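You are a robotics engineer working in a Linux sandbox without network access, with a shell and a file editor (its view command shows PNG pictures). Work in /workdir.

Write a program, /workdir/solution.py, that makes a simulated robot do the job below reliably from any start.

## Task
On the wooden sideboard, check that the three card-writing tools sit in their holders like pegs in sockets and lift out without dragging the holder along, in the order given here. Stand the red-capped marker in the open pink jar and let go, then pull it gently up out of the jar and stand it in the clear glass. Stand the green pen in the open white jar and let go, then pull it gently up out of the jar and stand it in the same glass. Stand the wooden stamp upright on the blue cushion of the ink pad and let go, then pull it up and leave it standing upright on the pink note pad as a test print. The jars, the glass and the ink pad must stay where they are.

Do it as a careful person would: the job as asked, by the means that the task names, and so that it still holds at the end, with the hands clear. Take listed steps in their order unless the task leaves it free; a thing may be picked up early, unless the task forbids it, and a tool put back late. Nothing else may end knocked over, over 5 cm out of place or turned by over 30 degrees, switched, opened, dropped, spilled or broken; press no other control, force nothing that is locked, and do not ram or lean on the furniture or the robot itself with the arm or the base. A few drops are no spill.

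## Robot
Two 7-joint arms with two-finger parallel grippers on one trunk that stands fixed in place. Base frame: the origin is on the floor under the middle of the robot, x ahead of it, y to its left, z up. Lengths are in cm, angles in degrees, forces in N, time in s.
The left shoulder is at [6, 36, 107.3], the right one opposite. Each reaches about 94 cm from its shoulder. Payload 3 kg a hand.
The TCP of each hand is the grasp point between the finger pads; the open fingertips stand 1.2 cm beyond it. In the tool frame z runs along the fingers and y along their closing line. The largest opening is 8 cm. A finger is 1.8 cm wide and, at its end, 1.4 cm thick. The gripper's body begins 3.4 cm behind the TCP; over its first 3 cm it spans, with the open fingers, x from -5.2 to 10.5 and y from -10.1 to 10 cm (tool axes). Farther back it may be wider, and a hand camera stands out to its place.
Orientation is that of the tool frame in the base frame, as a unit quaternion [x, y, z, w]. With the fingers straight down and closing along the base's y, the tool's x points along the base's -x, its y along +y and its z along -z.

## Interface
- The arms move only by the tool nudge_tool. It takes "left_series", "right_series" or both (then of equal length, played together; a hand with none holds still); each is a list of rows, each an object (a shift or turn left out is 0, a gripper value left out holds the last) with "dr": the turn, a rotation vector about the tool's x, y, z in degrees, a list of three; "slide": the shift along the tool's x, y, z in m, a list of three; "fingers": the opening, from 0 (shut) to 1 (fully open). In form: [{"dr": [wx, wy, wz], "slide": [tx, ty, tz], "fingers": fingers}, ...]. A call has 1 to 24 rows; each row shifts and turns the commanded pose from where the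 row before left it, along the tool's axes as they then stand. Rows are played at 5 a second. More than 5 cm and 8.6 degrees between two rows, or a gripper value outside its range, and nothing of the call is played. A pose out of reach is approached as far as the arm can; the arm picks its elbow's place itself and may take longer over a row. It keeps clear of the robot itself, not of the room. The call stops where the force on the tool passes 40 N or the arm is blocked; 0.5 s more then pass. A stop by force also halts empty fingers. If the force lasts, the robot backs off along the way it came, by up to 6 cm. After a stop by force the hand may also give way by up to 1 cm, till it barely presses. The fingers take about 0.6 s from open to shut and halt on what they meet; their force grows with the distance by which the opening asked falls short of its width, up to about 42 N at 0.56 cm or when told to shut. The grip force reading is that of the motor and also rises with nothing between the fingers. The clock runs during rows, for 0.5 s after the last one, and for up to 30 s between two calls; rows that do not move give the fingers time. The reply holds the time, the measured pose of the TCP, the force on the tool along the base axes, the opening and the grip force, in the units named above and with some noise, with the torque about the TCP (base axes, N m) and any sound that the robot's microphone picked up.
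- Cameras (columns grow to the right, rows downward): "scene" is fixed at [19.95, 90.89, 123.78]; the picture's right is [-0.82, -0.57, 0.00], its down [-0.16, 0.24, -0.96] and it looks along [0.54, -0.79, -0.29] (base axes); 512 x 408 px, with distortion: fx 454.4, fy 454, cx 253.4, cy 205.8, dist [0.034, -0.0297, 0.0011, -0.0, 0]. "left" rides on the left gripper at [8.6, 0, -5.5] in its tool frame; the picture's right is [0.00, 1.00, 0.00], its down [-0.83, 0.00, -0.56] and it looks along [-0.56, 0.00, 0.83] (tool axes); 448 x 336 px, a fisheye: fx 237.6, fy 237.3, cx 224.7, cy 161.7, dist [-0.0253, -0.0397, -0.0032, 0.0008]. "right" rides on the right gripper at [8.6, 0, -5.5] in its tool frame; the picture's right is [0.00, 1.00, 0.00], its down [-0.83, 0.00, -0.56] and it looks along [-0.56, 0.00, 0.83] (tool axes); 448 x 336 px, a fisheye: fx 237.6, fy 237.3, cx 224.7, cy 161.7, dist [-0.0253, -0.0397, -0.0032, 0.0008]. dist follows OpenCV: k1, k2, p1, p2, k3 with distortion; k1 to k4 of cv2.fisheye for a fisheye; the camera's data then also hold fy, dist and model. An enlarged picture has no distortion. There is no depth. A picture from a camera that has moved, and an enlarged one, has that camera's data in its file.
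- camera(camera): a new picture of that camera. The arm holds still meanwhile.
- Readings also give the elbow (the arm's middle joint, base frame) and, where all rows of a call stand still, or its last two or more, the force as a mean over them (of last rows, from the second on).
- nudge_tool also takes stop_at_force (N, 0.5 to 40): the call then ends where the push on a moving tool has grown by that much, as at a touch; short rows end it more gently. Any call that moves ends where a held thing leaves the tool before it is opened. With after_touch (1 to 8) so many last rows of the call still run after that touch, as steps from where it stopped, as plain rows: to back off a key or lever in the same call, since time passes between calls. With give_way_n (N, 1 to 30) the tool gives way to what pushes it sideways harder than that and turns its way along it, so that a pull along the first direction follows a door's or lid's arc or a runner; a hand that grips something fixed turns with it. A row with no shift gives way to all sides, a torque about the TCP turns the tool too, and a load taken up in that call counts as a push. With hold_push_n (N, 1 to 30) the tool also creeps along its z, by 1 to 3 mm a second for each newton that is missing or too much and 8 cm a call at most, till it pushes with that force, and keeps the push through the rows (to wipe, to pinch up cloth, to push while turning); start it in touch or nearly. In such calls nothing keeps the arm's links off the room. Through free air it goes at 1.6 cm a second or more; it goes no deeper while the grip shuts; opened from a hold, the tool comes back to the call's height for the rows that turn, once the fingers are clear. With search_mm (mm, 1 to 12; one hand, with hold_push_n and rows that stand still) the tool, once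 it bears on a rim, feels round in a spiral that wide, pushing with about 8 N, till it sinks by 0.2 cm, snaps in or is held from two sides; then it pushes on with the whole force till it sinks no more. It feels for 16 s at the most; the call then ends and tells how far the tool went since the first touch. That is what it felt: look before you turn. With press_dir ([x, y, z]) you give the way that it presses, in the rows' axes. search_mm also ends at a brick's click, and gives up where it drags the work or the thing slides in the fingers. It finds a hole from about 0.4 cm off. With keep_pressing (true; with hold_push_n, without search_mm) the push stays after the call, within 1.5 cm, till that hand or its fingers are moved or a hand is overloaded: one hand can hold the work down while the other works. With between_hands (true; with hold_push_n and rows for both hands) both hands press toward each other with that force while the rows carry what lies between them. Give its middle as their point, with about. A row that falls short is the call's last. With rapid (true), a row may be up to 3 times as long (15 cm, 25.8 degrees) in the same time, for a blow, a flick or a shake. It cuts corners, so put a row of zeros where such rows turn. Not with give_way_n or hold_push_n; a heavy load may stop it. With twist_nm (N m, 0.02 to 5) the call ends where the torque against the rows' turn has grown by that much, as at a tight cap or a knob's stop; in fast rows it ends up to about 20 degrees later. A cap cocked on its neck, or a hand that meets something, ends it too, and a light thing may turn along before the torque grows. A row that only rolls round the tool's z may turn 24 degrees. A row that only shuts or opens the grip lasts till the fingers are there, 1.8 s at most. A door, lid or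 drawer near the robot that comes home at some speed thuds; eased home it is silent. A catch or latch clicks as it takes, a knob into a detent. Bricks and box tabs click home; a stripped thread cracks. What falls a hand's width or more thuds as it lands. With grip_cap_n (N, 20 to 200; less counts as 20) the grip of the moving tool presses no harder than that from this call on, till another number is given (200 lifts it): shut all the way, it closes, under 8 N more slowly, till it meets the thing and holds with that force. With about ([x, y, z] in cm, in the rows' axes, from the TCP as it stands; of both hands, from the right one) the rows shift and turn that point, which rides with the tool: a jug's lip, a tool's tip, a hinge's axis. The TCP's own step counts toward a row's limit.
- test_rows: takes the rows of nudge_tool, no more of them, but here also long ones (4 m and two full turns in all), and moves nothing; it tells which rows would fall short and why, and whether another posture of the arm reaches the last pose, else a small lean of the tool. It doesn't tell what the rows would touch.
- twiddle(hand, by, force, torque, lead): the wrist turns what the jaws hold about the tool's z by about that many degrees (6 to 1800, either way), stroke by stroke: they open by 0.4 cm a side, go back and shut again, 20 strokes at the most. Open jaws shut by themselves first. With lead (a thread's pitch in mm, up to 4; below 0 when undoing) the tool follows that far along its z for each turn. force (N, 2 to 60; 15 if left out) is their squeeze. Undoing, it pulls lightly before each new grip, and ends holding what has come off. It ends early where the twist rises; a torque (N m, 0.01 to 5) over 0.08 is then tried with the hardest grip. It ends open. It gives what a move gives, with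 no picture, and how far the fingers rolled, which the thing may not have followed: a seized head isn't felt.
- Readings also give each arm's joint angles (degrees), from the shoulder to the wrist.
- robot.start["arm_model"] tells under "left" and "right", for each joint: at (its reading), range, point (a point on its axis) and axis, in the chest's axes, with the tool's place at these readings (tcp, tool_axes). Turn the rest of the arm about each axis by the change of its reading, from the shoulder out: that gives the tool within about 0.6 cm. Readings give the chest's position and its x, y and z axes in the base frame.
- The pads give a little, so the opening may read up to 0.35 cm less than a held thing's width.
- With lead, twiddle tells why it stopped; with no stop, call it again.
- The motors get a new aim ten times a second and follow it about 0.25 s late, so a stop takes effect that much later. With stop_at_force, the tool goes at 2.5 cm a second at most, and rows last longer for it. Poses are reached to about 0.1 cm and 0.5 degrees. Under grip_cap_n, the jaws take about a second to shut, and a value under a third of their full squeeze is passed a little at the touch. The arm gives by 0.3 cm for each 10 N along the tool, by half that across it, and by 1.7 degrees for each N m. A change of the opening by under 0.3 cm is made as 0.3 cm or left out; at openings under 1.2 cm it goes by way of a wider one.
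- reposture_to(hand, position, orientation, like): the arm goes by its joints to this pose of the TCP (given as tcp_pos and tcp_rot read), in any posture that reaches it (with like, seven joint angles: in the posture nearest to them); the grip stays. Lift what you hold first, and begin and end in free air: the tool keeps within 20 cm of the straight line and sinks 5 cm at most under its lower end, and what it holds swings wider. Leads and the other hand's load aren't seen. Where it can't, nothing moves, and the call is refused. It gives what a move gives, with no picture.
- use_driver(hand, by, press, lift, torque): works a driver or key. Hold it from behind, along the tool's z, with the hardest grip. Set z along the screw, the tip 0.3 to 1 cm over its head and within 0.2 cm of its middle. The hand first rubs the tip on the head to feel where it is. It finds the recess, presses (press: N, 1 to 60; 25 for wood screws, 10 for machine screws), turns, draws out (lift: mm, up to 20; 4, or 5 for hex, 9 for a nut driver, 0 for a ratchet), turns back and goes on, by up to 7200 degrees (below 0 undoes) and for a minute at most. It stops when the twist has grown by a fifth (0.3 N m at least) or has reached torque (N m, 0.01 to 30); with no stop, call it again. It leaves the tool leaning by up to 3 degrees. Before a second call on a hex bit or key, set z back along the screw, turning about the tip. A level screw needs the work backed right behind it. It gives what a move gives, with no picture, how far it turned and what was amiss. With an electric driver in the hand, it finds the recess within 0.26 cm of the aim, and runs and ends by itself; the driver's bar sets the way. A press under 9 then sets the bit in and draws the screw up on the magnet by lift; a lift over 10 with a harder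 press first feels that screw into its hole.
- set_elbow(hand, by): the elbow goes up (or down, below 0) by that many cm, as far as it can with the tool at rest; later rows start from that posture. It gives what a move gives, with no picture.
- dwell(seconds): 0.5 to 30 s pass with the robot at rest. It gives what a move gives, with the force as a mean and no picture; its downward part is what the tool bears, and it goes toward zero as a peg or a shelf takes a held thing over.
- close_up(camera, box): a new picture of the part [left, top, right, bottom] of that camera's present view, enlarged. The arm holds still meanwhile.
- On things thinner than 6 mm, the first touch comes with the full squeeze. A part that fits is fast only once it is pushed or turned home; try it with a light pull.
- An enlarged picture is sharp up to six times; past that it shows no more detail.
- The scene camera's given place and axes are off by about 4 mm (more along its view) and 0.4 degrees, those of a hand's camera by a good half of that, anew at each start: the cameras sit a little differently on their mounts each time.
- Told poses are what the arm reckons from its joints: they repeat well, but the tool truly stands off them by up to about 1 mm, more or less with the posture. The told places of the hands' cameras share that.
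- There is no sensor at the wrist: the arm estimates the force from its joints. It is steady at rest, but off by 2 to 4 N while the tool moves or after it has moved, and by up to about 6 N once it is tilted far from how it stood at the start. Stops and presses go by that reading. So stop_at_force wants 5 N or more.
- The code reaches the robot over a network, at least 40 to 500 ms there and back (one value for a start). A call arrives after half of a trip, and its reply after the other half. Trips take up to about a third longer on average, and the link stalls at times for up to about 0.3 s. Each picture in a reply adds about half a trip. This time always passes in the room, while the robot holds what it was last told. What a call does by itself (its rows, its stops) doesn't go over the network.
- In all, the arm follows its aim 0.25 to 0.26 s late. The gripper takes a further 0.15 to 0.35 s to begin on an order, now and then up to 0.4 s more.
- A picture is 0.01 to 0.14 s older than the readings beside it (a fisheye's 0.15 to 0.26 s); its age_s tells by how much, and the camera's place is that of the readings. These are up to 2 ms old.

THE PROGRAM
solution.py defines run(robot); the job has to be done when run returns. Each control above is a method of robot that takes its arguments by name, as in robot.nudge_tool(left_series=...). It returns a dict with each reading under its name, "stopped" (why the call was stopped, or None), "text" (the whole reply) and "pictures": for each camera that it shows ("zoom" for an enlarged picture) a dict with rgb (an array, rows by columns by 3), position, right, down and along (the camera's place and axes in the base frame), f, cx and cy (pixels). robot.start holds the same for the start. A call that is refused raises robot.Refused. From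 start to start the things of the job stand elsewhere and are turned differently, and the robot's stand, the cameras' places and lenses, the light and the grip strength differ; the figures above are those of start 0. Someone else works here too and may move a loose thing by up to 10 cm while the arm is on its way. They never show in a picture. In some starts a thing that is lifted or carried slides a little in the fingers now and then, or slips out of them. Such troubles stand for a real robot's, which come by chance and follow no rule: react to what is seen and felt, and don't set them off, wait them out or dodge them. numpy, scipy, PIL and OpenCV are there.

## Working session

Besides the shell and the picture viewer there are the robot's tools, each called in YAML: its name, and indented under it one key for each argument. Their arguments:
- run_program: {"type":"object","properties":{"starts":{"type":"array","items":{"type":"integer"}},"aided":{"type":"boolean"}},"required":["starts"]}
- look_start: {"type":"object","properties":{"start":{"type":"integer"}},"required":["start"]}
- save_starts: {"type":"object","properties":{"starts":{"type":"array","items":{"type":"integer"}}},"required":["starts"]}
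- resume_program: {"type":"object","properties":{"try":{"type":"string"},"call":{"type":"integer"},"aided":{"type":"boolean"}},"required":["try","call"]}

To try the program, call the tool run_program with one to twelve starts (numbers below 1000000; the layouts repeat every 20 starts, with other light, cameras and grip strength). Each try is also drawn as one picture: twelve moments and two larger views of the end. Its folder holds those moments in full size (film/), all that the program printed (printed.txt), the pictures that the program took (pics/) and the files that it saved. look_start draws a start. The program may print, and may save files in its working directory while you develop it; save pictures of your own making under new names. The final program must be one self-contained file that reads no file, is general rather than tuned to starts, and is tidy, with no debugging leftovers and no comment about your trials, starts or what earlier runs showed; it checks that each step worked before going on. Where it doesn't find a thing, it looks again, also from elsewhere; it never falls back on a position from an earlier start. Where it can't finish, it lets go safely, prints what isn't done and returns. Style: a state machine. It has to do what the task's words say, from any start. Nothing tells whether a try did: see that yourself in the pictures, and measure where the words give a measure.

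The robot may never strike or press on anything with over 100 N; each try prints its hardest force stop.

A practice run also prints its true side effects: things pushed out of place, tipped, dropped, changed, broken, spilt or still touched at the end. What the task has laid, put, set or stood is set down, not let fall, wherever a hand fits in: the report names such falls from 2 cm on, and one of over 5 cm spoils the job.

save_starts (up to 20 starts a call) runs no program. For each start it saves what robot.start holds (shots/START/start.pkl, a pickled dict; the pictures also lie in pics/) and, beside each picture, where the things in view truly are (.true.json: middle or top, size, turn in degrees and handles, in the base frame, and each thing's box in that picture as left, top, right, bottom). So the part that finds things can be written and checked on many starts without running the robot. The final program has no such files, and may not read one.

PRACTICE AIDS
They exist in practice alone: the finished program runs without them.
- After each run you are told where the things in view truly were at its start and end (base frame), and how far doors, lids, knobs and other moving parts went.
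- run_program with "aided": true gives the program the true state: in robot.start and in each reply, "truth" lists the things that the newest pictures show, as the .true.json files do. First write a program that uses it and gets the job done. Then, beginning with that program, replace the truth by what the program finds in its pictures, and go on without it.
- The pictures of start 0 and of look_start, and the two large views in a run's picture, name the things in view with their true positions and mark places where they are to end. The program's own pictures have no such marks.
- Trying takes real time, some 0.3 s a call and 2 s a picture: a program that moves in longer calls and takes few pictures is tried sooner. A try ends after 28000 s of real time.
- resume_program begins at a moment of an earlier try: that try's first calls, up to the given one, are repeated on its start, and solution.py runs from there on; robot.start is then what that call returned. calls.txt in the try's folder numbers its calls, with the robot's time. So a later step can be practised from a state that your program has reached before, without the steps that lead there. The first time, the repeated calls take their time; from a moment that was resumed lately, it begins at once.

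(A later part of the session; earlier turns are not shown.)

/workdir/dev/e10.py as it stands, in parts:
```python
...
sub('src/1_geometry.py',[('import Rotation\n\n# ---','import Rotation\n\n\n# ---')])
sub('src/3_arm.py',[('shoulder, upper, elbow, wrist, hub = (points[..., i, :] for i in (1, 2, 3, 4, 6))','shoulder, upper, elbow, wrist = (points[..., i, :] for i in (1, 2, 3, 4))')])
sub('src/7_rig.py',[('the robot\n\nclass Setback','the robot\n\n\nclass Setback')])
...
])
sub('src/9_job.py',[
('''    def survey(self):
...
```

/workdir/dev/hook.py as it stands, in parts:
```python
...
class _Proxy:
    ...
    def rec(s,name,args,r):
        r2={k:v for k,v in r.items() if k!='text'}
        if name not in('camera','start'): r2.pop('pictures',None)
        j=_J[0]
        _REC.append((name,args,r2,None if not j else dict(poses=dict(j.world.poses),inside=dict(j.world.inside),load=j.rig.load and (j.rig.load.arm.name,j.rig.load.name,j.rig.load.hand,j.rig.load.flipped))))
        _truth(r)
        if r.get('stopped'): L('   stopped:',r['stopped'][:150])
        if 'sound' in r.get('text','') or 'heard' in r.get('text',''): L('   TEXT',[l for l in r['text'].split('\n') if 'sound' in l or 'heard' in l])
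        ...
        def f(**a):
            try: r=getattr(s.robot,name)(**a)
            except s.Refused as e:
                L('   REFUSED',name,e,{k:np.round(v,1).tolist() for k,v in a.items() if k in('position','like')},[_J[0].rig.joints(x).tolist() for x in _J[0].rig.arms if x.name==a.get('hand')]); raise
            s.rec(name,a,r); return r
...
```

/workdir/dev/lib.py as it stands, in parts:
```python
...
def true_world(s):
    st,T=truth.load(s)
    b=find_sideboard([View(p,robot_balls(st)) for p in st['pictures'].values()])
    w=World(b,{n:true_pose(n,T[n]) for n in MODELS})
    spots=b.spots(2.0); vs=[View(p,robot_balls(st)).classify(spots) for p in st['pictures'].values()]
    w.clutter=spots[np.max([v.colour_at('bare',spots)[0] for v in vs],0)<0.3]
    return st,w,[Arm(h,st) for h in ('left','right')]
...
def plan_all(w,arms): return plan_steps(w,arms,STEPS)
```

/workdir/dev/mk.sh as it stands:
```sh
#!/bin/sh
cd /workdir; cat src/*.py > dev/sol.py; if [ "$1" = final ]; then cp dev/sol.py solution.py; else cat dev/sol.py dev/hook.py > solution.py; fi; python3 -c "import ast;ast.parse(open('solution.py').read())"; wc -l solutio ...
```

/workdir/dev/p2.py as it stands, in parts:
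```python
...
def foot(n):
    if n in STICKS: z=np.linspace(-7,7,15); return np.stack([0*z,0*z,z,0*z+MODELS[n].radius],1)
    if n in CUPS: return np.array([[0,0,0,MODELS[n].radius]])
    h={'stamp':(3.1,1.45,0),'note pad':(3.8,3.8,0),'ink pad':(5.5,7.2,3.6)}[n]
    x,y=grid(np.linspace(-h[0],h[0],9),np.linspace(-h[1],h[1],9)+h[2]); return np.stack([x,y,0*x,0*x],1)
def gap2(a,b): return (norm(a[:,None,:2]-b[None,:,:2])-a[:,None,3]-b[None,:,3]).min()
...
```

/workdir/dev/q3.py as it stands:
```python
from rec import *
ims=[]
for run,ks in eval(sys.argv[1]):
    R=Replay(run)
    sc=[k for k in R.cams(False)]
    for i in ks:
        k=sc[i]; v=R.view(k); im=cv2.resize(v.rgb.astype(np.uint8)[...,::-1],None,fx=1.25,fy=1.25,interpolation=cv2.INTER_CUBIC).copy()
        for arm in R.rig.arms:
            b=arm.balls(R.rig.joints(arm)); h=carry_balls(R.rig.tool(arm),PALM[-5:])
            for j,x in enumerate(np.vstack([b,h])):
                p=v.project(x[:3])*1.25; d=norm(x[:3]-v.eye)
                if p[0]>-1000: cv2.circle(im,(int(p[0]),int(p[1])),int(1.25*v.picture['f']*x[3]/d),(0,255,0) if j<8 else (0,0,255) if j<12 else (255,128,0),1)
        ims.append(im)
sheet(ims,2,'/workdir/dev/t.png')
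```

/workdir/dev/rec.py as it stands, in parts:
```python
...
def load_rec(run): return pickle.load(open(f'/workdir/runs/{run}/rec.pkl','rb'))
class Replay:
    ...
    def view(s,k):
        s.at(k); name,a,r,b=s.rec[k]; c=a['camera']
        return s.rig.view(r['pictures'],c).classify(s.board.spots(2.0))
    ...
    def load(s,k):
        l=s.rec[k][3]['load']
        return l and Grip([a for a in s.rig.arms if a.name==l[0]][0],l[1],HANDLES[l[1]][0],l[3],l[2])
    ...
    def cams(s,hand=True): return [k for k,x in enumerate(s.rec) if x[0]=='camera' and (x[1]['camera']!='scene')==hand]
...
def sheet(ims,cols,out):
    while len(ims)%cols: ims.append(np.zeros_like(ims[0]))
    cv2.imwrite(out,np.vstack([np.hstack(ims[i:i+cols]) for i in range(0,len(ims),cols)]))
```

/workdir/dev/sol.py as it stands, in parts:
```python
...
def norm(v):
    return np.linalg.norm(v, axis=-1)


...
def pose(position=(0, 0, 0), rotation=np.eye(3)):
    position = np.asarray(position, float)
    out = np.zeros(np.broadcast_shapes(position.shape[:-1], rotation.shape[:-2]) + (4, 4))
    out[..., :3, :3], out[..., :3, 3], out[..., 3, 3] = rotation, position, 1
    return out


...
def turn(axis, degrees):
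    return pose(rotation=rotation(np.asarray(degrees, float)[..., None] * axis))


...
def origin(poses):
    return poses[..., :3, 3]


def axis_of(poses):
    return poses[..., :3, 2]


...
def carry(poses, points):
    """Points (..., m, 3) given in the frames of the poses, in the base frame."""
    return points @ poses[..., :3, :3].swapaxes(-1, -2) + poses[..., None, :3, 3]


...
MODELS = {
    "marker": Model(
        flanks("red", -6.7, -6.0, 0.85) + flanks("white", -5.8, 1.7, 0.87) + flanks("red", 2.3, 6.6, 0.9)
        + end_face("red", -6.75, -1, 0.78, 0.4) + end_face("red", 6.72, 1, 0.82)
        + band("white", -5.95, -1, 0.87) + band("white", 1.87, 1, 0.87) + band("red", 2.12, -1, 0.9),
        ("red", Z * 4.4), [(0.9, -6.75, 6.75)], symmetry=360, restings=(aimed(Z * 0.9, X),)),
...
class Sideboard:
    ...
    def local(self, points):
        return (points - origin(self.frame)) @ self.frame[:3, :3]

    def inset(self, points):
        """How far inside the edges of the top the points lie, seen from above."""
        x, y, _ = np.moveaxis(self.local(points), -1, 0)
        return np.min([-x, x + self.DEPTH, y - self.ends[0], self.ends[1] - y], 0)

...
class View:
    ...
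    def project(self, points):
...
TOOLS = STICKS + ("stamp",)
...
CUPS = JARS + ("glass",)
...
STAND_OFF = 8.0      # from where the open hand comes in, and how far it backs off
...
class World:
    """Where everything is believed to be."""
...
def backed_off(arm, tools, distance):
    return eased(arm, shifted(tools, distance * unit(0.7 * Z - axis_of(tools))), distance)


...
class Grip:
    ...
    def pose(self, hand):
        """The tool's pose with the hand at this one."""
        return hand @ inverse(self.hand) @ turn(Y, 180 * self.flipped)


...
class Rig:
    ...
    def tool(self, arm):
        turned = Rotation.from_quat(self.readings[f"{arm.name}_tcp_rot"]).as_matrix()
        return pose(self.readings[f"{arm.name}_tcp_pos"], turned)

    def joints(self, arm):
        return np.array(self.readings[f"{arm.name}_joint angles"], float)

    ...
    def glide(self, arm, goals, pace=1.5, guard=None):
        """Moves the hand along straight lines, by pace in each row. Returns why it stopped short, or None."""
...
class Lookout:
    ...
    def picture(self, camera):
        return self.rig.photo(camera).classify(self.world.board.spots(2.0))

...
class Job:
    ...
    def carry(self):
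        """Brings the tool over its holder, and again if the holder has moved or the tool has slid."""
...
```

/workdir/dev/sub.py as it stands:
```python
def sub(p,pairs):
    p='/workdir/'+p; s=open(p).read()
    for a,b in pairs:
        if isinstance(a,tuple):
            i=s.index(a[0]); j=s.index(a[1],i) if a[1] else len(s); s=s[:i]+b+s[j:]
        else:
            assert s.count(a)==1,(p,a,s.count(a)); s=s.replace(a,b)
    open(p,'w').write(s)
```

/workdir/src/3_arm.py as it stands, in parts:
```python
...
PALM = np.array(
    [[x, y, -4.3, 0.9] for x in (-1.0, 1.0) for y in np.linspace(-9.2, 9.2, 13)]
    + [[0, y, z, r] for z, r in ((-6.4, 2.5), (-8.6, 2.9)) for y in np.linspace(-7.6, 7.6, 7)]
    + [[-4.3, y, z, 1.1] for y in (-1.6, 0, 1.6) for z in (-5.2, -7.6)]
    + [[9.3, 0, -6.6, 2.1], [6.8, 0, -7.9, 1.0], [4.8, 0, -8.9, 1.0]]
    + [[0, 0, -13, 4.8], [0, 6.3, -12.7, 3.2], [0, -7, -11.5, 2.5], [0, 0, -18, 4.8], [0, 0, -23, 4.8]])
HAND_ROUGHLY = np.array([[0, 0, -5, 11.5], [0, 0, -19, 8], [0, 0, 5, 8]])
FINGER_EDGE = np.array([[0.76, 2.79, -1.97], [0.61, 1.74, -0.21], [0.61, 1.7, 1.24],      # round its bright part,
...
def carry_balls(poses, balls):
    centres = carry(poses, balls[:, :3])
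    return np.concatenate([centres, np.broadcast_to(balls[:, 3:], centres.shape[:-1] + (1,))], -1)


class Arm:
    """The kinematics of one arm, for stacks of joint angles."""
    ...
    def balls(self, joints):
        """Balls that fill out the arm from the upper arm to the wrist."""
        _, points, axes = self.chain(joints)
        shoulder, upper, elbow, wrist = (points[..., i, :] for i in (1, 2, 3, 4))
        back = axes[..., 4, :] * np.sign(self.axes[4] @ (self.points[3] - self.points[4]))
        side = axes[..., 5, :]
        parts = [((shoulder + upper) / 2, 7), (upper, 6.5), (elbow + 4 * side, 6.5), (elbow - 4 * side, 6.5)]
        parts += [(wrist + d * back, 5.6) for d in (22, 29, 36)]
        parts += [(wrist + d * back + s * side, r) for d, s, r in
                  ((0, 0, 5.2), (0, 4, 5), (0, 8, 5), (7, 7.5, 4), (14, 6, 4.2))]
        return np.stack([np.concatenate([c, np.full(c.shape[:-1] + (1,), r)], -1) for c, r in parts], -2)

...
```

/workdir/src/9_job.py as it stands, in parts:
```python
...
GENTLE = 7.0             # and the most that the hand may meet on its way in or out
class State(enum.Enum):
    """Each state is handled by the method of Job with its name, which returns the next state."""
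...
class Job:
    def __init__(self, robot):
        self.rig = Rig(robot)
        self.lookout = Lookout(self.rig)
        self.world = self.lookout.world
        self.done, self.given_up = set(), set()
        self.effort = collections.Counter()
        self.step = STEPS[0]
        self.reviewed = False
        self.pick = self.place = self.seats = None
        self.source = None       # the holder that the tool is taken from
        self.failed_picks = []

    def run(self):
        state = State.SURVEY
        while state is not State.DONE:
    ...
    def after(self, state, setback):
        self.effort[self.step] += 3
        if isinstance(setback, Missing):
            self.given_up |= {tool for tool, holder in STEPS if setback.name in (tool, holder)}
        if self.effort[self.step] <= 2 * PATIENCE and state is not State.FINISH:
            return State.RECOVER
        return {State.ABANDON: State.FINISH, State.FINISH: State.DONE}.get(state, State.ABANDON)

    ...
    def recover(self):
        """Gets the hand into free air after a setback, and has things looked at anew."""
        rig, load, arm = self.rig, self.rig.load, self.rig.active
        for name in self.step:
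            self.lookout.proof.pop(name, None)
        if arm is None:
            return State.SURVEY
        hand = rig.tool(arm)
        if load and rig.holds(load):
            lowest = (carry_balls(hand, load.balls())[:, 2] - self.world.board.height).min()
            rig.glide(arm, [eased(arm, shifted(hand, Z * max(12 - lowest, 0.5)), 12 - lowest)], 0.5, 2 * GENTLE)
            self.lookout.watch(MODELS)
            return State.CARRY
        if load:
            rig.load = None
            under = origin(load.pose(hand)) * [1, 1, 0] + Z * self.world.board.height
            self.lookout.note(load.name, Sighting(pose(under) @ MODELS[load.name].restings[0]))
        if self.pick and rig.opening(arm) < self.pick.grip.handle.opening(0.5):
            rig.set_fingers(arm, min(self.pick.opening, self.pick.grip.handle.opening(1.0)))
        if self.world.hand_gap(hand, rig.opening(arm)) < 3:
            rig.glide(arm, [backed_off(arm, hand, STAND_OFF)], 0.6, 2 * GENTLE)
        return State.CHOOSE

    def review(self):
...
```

View /workdir/dev/t.png

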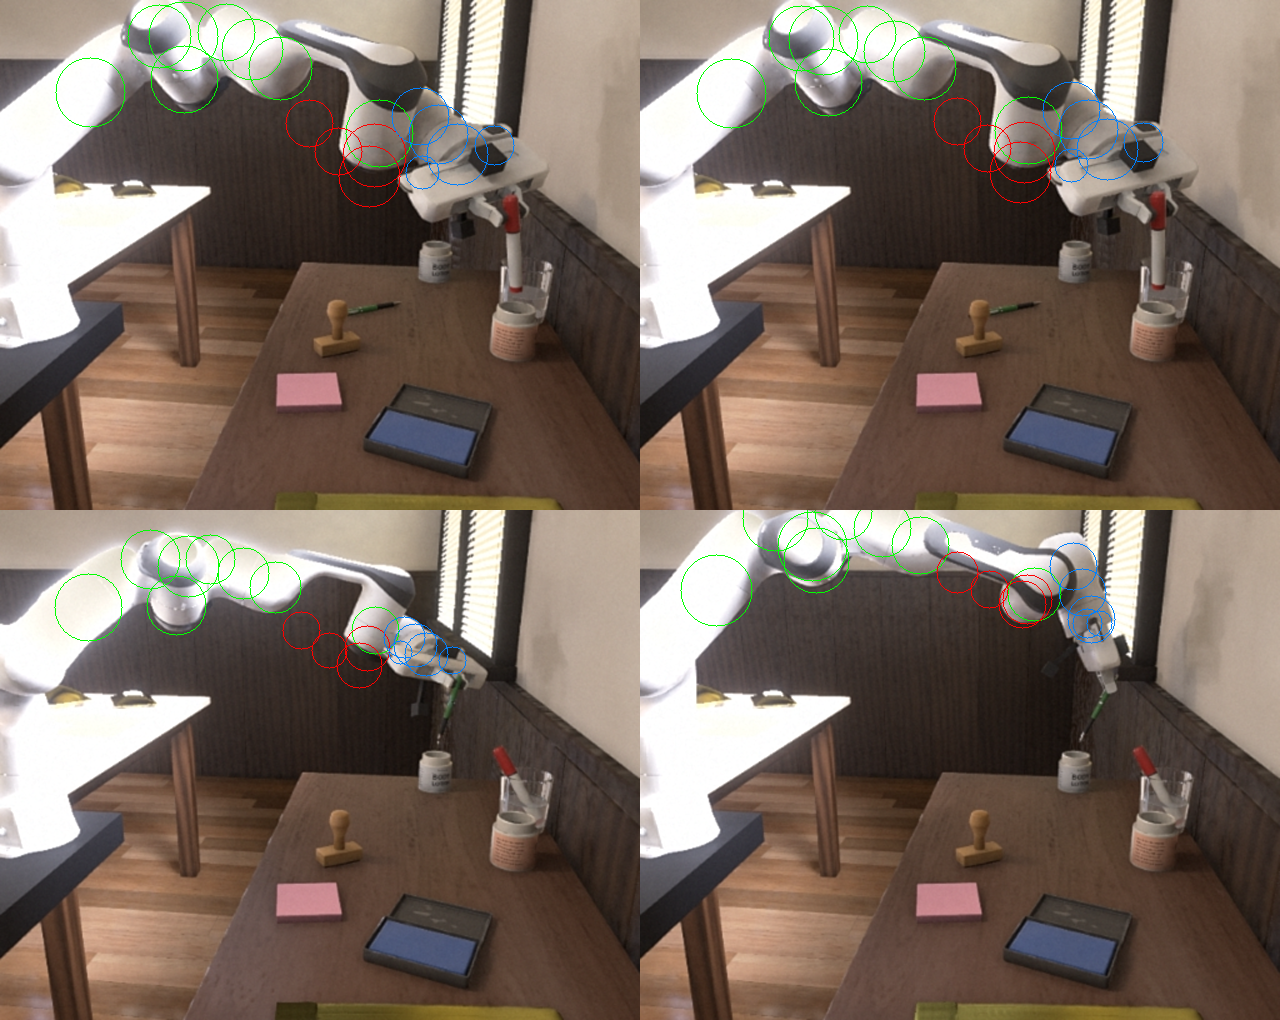

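```bash
cd /workdir/dev; python3 - <<'EOF'
from sub import sub
sub('src/3_arm.py',[('        side = axes[..., 5, :]\n','        side = -axes[..., 5, :]\n')])
EOF
cat > q4.py <<'EOF'
from rec import *
import os
st=load_rec('015_start60')[0][2]
for h in ('left','right'): a=Arm(h,st); print(h,a.at,a.axes.round(2).tolist(),a.points.round(1).tolist())
for run in sorted(glob.glob('/workdir/runs/01[35]_*')):
    run=os.path.basename(run); r=load_rec(run)
    sc=[x for x in r if x[0]=='camera' and x[1]['camera']=='scene']
    print(run,[i for i,x in enumerate(sc) if x[3]['load'] and x[3]['load'][0]=='right'],end='; ')
EOF
export OMP_NUM_THREADS=1; python3 q4.py
```

```text
left [ -1.47 -27.42  -0.88 138.16  -0.44  69.22  -2.1 ] [[0.0, 0.0, -1.0], [-0.03, 1.0, 0.0], [0.46, 0.01, -0.89], [-0.04, 1.0, -0.01], [-0.93, -0.03, 0.35], [-0.04, 1.0, 0.0], [-0.0, -0.0, 1.0]] [[6.0, 36.0, 107.3], [6.0, 36.0, 107.3], [-8.6, 35.6, 135.3], [-1.2, 35.9, 139.1], [37.6, 37.4, 133.2], [37.6, 37.4, 133.2], [46.4, 37.7, 122.6]]
right [26.19 13.11  4.22 84.02 -0.71 83.09 30.52] [[0.0, 0.0, 1.0], [-0.44, 0.9, 0.0], [0.2, 0.1, 0.97], [-0.5, 0.86, 0.02], [0.86, 0.5, -0.12], [-0.51, 0.86, 0.0], [-0.01, 0.0, -1.0]] [[6.0, -36.0, 107.3], [6.0, -36.0, 107.3], [12.4, -32.8, 138.1], [19.4, -28.8, 136.2], [53.2, -9.1, 139.6], [53.2, -9.1, 139.6], [60.7, -4.6, 128.9]]
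013_start10 []; 013_start12 []; 013_start13 [0, 1, 2, 3, 4, 5, 6, 7, 8, 9, 10, 11, 12, 13, 14, 15, 16, 17]; 013_start16 []; 013_start17 []; 013_start18 [12, 13, 14]; 013_start19 []; 013_start20 []; 013_start22 []; 013_start23 [12, 13, 14, 15, 16, 17]; 013_start24 [12, 13, 14, 15, 16, 17, 18, 19, 20, 21]; 013_start5 []; 015_start60 []; 015_start61 []; 015_start62 []; 015_start63 [12, 13, 14, 15, 16, 17]; 015_start64 [12, 13, 14, 15, 16, 17, 18]; 015_start65 []; 015_start66 []; 015_start67 [15, 16, 17, 18, 19, 20]; 015_start68 []; 015_start69 []; 015_start70 []; 015_start71 []; 
```

```bash
cd /workdir/dev; export OMP_NUM_THREADS=1; python3 q3.py "[('015_start60',[1]),('013_start13',[1,7]),('013_start24',[13])]"
```

```text
(no output)
```

View /workdir/dev/t.png

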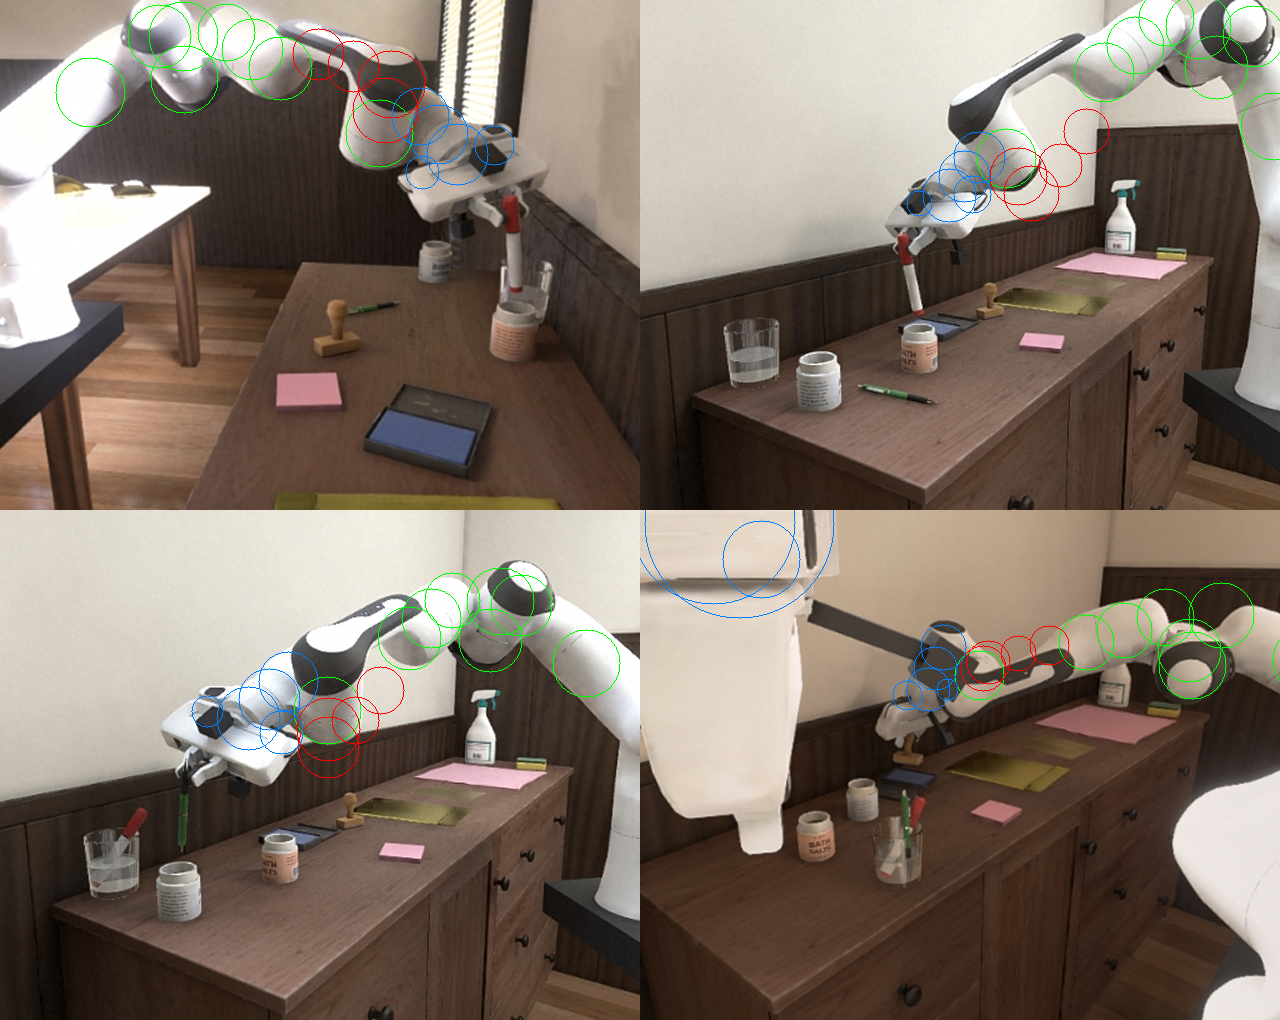

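```bash
cd /workdir/dev; python3 - <<'EOF'
from sub import sub
sub('src/3_arm.py',[('        side = -axes[..., 5, :]\n','        side = axes[..., 5, :] * -np.sign(self.shoulder[1])      # the forearm\'s strut is on its inner side\n'),
('((0, 0, 5.2), (0, 4, 5), (0, 8, 5), (7, 7.5, 4), (14, 6, 4.2))','((0, 0, 5.2), (0, 4.5, 5), (0, 9, 5), (8, 8.3, 4), (16, 7, 4))')])
EOF
cat > q5.py <<'EOF'
from rec import *
ims=[]
for run,ks in eval(sys.argv[1]):
    R=Replay(run); sc=R.cams(False)
    for i in ks:
        k=sc[i]; v=R.view(k); arm=R.load(k).arm; t=R.rig.tool(arm)
        b=arm.balls(R.rig.joints(arm)); h=carry_balls(t,PALM[-17:])
        mid=origin(t)-17*axis_of(t); c=v.project(mid); half=v.picture['f']*23/norm(mid-v.eye); size=420; s=size/2/half
        M=np.array([[s,0,size/2-s*c[0]],[0,s,size/2-s*c[1]]])
        im=cv2.warpAffine(np.ascontiguousarray(v.rgb.astype(np.uint8)[...,::-1]),M,(size,size),flags=cv2.INTER_CUBIC)
        for j,x in enumerate(np.vstack([b,h])):
            p=M@np.r_[v.project(x[:3]),1]; d=(x[:3]-v.eye)@v.axes[2]
            if p[0]>-1000: cv2.circle(im,(int(p[0]),int(p[1])),int(s*v.picture['f']*x[3]/d),(0,255,0) if j<8 else (0,0,255) if j<12 else (255,0,255) if j==25 else (0,200,255) if j==26 else (255,128,0),1)
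        cv2.putText(im,arm.name,(5,20),0,0.7,(0,255,255),2); ims.append(im)
sheet(ims,3,'/workdir/dev/t.png')
EOF
export OMP_NUM_THREADS=1; python3 q5.py "[('015_start60',[1,9]),('015_start62',[4]),('013_start13',[1,7,13])]"
```

```text
(no output)
```

View /workdir/dev/t.png

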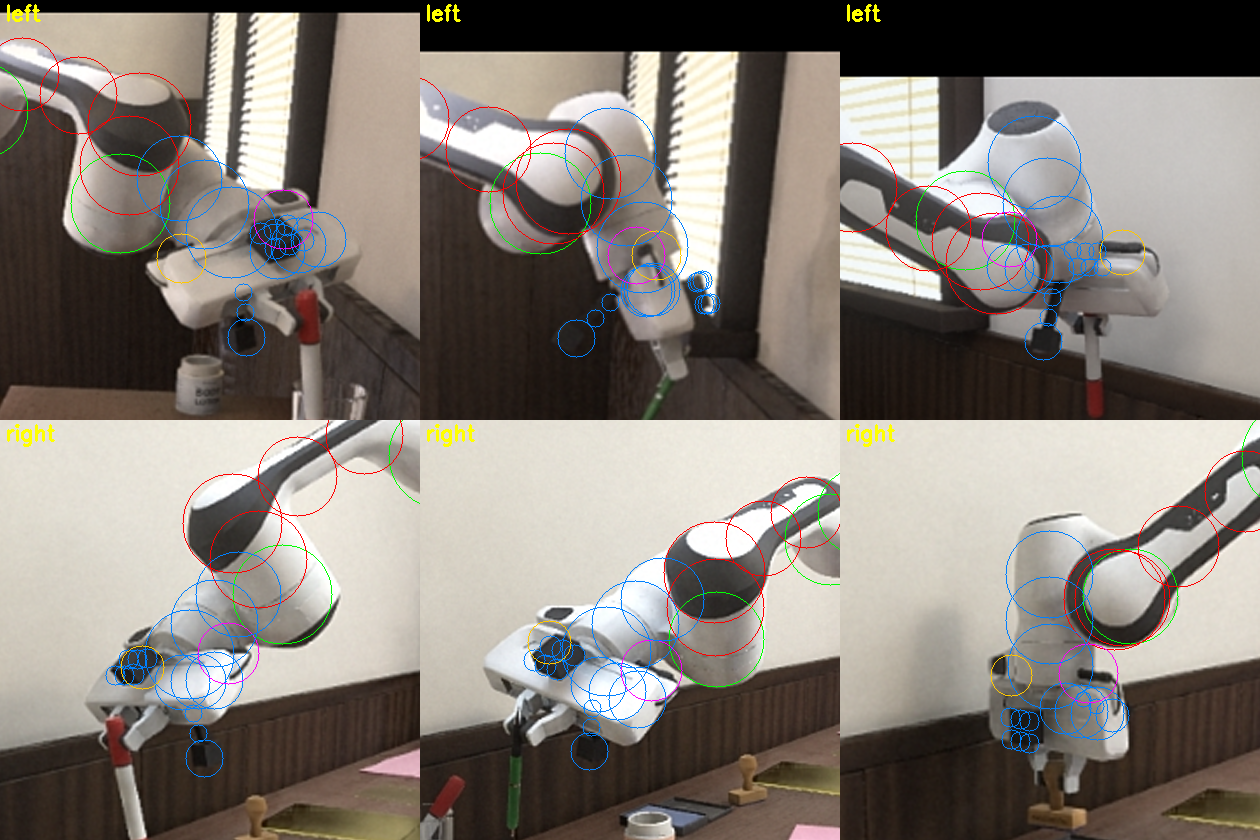

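```bash
cd /workdir/dev; python3 - <<'EOF'
from sub import sub
sub('src/3_arm.py',[('((0, 0, 5.2), (0, 4.5, 5),','((0, -1.2, 5.3), (0, 4, 5),'),
('''    + [[0, 0, -13, 4.8], [0, 6.3, -12.7, 3.2], [0, -7, -11.5, 2.5], [0, 0, -18, 4.8], [0, 0, -23, 4.8]])''',
'''    + [[0, y, -12.4, 3.2] for y in (-6.4, 6.4)] + [[0, 0, z, 4.9] for z in (-13, -19, -25)])'''),
('[0, 0, -19, 8], [0, 0, 5, 8]','[0, 0, -21, 9], [0, 0, 5, 8]')])
sub('src/9_job.py',[
('''        self.failed_picks = []

''','''        self.failed_picks = []
        self.sequel = State.CHOOSE      # where to go on once an empty hand has recovered

'''),
('''        self.effort[self.step] += 3
''','''        self.effort[self.step] += 3
        self.sequel = State.CHECK if state is State.LET_GO else State.CHOOSE
'''),
('''            rig.glide(arm, [backed_off(arm, hand, STAND_OFF)], 0.6, 2 * GENTLE)
        return State.CHOOSE
''','''            rig.glide(arm, [backed_off(arm, hand, STAND_OFF)], 0.6, 2 * GENTLE)
        return self.sequel
'''),
])
EOF
export OMP_NUM_THREADS=1; python3 p2.py | head -9; time python3 p1.py 0 20 | cut -c1-230 | sed 's/ w[0-9.]* / /g'
```

```text
marke-pen 2.5, marke-stamp 4.9, marke-pink  2.5, marke-white 3.3, marke-glass 4.7, marke-ink p 5.3, marke-note  0.7, pen-stamp 9.1, pen-pink  2.6, pen-white 2.4, pen-glass 5.1, pen-ink p 17.3, pen-note  8.2, stamp-pink  5.7, stamp-white 22.5, stamp-glass 11.1, stamp-ink p 2.4, stamp-note  2.1, pink -white 5.2, pink -glass 4.4, pink -ink p 2.8, pink -note  3.4, white-glass 3.6, white-ink p 5.7, white-note  4.5, glass-ink p 3.4, glass-note  4.3, ink p-note  2.7
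marker [-42.  -9.  29.] [-11.  37.  81.]
pen [-40.  20.  49.] [-17.  52.  75.]
stamp [-42. -36.  44.] [-17.  16.  77.]
pink jar [-32.   8.  38.] [-3. 47. 92.]
white jar [-34.  13.  57.] [-6. 51. 85.]
glass [-36.  15.  56.] [-4. 49. 92.]
ink pad [-21. -10.  57.] [-8. 15. 91.]
note pad [-40. -11.  34.] [-20.  23.  71.]
 0 |l s4.7 b60 0.3+0.5 1s |l s4.8 b25 0.1+0.6 0s |l s4.6 b80 1.0+0.0 0s |l s4.7 b45 1.0+0.3 1s |r s5.7 b0 0.0+0.0 2s |r s5.7 b0 0.0+0.0 0s
 1 |l s4.6 b60 1.3+0.0 0s |l s4.8 b25 0.1+0.6 0s |l s4.7 b60 1.3+0.0 0s |l s4.8 b25 1.0+0.0 0s |l s5.7 b0 0.0+0.0 0s |l s5.7 b0 0.0+0.0 0s
 2 |r s4.6 b60 1.1+0.0 0s |l s4.8 b25 0.1+0.6 1s |l s4.6 b60 0.5+0.6 0s |l s4.8 b25 0.9+0.1 0s |l s5.7 b25 0.2+0.1 0s |l s5.8 b45 0.2+0.0 0s
 3 |l s3.4 b80 2.3+0.1 0s |l s4.8 b25 0.1+0.1 0s |l s4.6 b60 0.5+0.0 0s |l s4.7 b45 1.0+0.0 0s |l s5.7 b25 0.2+0.0 0s |l s5.7 b25 0.2+0.0 0s
 4 |l s4.6 b60 1.1+0.0 1s |l s4.8 b25 0.1+0.1 1s |l s4.6 b60 0.5+0.0 0s |r s4.8 b25 0.9+0.0 1s |r s5.7 b25 0.2+0.0 1s |r s5.7 b25 0.2+0.0 0s
 5 |l s4.7 b52 0.5+3.7 0s |l s4.8 b25 0.9+0.1 0s |l s4.6 b60 0.5+0.0 0s |l s4.7 b45 1.0+0.0 1s |l s5.7 b25 0.2+0.0 1s |l s5.7 b25 0.2+0.0 0s
 6 |l s4.7 b60 0.3+2.4 1s |l s4.8 b25 0.1+0.9 0s |l s4.6 b70 0.7+0.5 0s |l s4.7 b45 1.8+0.2 1s |r s5.8 b45 0.4+0.5 1s |r s5.8 b45 0.7+0.0 0s
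 7 |l s4.7 b60 0.3+0.0 1s |l s4.7 b45 0.2+0.2 1s |l s4.6 b60 0.5+0.0 0s |l s4.8 b25 0.9+0.0 1s |r s5.7 b25 0.2+0.0 1s |l s5.7 b25 0.2+0.0 0s
 8 |l s4.7 b60 0.5+0.0 0s |l s4.7 b52 0.2+0.3 1s |l s4.7 b52 0.7+0.0 0s |l s4.7 b45 1.0+0.0 0s |r s5.7 b0 0.0+0.1 0s |l s5.7 b25 0.2+0.0 0s
 9 |l s4.7 b60 0.3+0.0 0s |l s4.8 b0 0.1+0.3 1s |l s4.6 b60 0.5+0.0 0s |l s4.8 b25 0.9+0.0 0s |l s5.7 b25 0.2+0.0 0s |l s5.7 b25 0.2+0.0 0s
10 |l s5.5 b52 2.0+0.0 0s |l s4.8 b0 0.0+0.3 0s |l s4.6 b60 0.6+0.0 0s |l s4.8 b25 1.1+0.0 0s |l s5.7 b0 0.0+0.0 0s |l s5.7 b25 0.2+0.0 1s
11 |l s4.6 b60 1.1+0.0 0s |l s4.8 b25 0.1+0.6 0s |l s2.1 b80 3.5+0.5 0s |l s4.7 b45 1.0+0.3 1s |l s5.7 b0 0.0+0.0 0s |l s5.7 b0 0.0+0.0 0s
12 |l s4.6 b60 1.1+0.0 0s |l s4.7 b45 0.2+0.2 0s |l s4.6 b60 0.5+0.0 0s |l s4.8 b25 0.9+0.0 0s |l s5.7 b25 0.2+0.0 1s |l s5.7 b25 0.2+0.0 0s
13 |r s4.7 b60 0.3+0.0 0s |r s4.8 b25 0.1+1.0 0s |r s4.7 b60 1.3+0.0 0s |r s4.7 b45 1.3+0.8 0s |r s5.7 b0 0.0+0.0 0s |r s5.7 b0 0.0+0.0 0s
14 |l s4.7 b60 0.4+0.1 1s |l s4.8 b25 0.3+0.1 1s |l s4.6 b60 0.5+0.2 0s |l s4.8 b25 0.9+0.0 0s |l s5.7 b25 0.2+0.0 2s |r s5.7 b25 0.2+0.0 0s
15 |l s4.7 b60 0.3+0.0 0s |l s4.8 b25 0.1+0.6 0s |l s4.6 b60 0.5+0.5 0s |l s4.8 b25 1.0+0.2 0s |l s5.7 b25 0.2+0.0 0s |l s5.7 b25 0.2+0.0 0s
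16 |l s4.5 b90 1.9+0.6 0s |l s4.8 b25 0.1+0.1 0s |l s4.6 b60 0.5+0.0 0s |l s4.8 b25 0.9+0.0 0s |r s5.7 b0 0.0+0.0 0s |r s5.7 b0 0.0+0.0 0s
17 |r s4.7 b60 0.6+0.0 0s |l s4.8 b25 0.1+0.2 1s |l s4.6 b60 0.5+0.0 0s |l s4.8 b25 0.9+0.0 0s |r s5.7 b25 0.2+0.0 0s |r s5.7 b25 0.2+0.0 0s
18 |l s4.7 b60 0.5+1.7 0s |l s4.8 b25 0.1+0.6 0s |l s4.6 b60 0.5+0.0 0s |l s4.8 b25 1.3+0.0 0s |r s5.7 b25 0.2+0.0 0s |r s5.7 b25 0.2+0.0 0s
19 |l s5.5 b52 2.0+0.0 0s |l s4.7 b45 0.2+0.2 0s |l s4.6 b80 1.8+0.0 0s |l s4.8 b25 0.9+0.0 0s |r s5.7 b0 0.0+0.0 0s |r s5.7 b0 0.0+0.0 0s
real	0m32.066s
user	1m0.430s
sys	0m0.945s
```

```bash
cd /workdir/dev; cat > p5.py <<'EOF'
from p2 import *
BASE=[true_world(s) for s in range(20)]
LOC={n:np.array([w.board.local(origin(w.poses[n]))[:2] for _,w,_ in BASE]) for n in MODELS}
FAR={n:[min(norm(origin(w.poses[n])[:2]-a.shoulder[:2]) for a in arms) for _,w,arms in BASE] for n in MODELS}
def layout(seed):
    r=np.random.default_rng(seed); st,w0,arms=BASE[seed%20]; b=w0.board
    while True:
        w=World(b,{}); B={}
        for n in ('ink pad',)+CUPS+('note pad',)+TOOLS:
            for _ in range(200):
                xy=LOC[n][r.integers(20)]+r.normal(0,3,2); p=carry(b.frame,np.array([[*xy,0]]))[0]
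                P=pose(p)@turn(Z,r.uniform(0,360))@MODELS[n].restings[0]; f=carry_balls(P,foot(n))
                d=min(norm(p[:2]-a.shoulder[:2]) for a in arms)
                if (b.inset(f[:,:3])-f[:,3]).min()>0.3 and min(FAR[n])-2<d<max(FAR[n])+1 and all(gap2(f,g)>2.3 for g in B.values()): break
            else: break
            w.poses[n]=P; B[n]=f
        if len(B)==8: return w,arms
def one(seed):
    w,arms=layout(seed); o=plan_all(w,arms)
    return seed,o
if __name__=='__main__':
    from multiprocessing import Pool
    cv2.setNumThreads(1); c=collections.Counter()
    for s,o in Pool(2).imap(one,range(int(sys.argv[1]),int(sys.argv[2]))):
        c['fail' if 'FAIL' in o else 'stage' if 'STAGE' in o else 'ok']+=1
        if 'FAIL' in o: print(s,o[-150:],flush=True)
    print(c)
EOF
export OMP_NUM_THREADS=1; time python3 p5.py 0 200
```

```text
Counter({'ok': 200})
real	4m16.368s
user	8m14.845s
sys	0m1.310s
```

```bash
cd /workdir; dev/mk.sh; python3 dev/lint.py | grep -v 'unused def'; awk 'length>120{print FILENAME": "FNR": "length}' src/*.py; cat > dev/sum.py <<'EOF'
import sys,glob,pickle,re,os
# true incidents per run: arm contacts, things moved, setbacks
for d in sorted(glob.glob('/workdir/runs/%s_*'%sys.argv[1]),key=lambda s:int(s.split('start')[1])):
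    r=pickle.load(open(d+'/rec.pkl','rb')); ev=[]
    for k,x in enumerate(r):
        for key,v in x[2].items():
            if 'leant' in key or 'struck' in key or 'hit' in key.split(): ev.append(f'c{k} {key}')
    hard=[x[2].get('hardest press of base, trunk or arm so far') for x in r if 'hardest press of base, trunk or arm so far' in x[2]]
    for l in open(d+'/log.txt'):
        m=re.search(r'(c\d+)\s+TRUTH ([\w ]+) moved ([\d.]+)',l)
        if m and (m.group(2) not in('marker','pen','stamp') and float(m.group(3))>0.45 or float(m.group(3))>2.6): ev.append(' '.join(m.groups()))
        if 'place' in l and ' None ' in l: ev.append('staged')
        if 'REFUSED' in l: ev.append('refused')
    print(os.path.basename(d),hard[-1:] or '',' | '.join(ev))
EOF
python3 dev/sum.py 015; python3 dev/sum.py 013
```

```text
1949 solution.py
015_start60 ['46 N'] c47 the left forearm leant on something, up to 47 N | c48 the left forearm leant on something, up to 15 N
015_start61  
015_start62  
015_start63  
015_start64  
015_start65  
015_start66  
015_start67  c17 marker 7.7 | staged
015_start68  
015_start69  
015_start70  
015_start71  
013_start5  
013_start10  c16 marker 9.7
013_start12  
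013_start13  
013_start16  
013_start17  
013_start18  
013_start19  
013_start20  
013_start22  
013_start23  c79 pen 5.8
013_start24  staged
```

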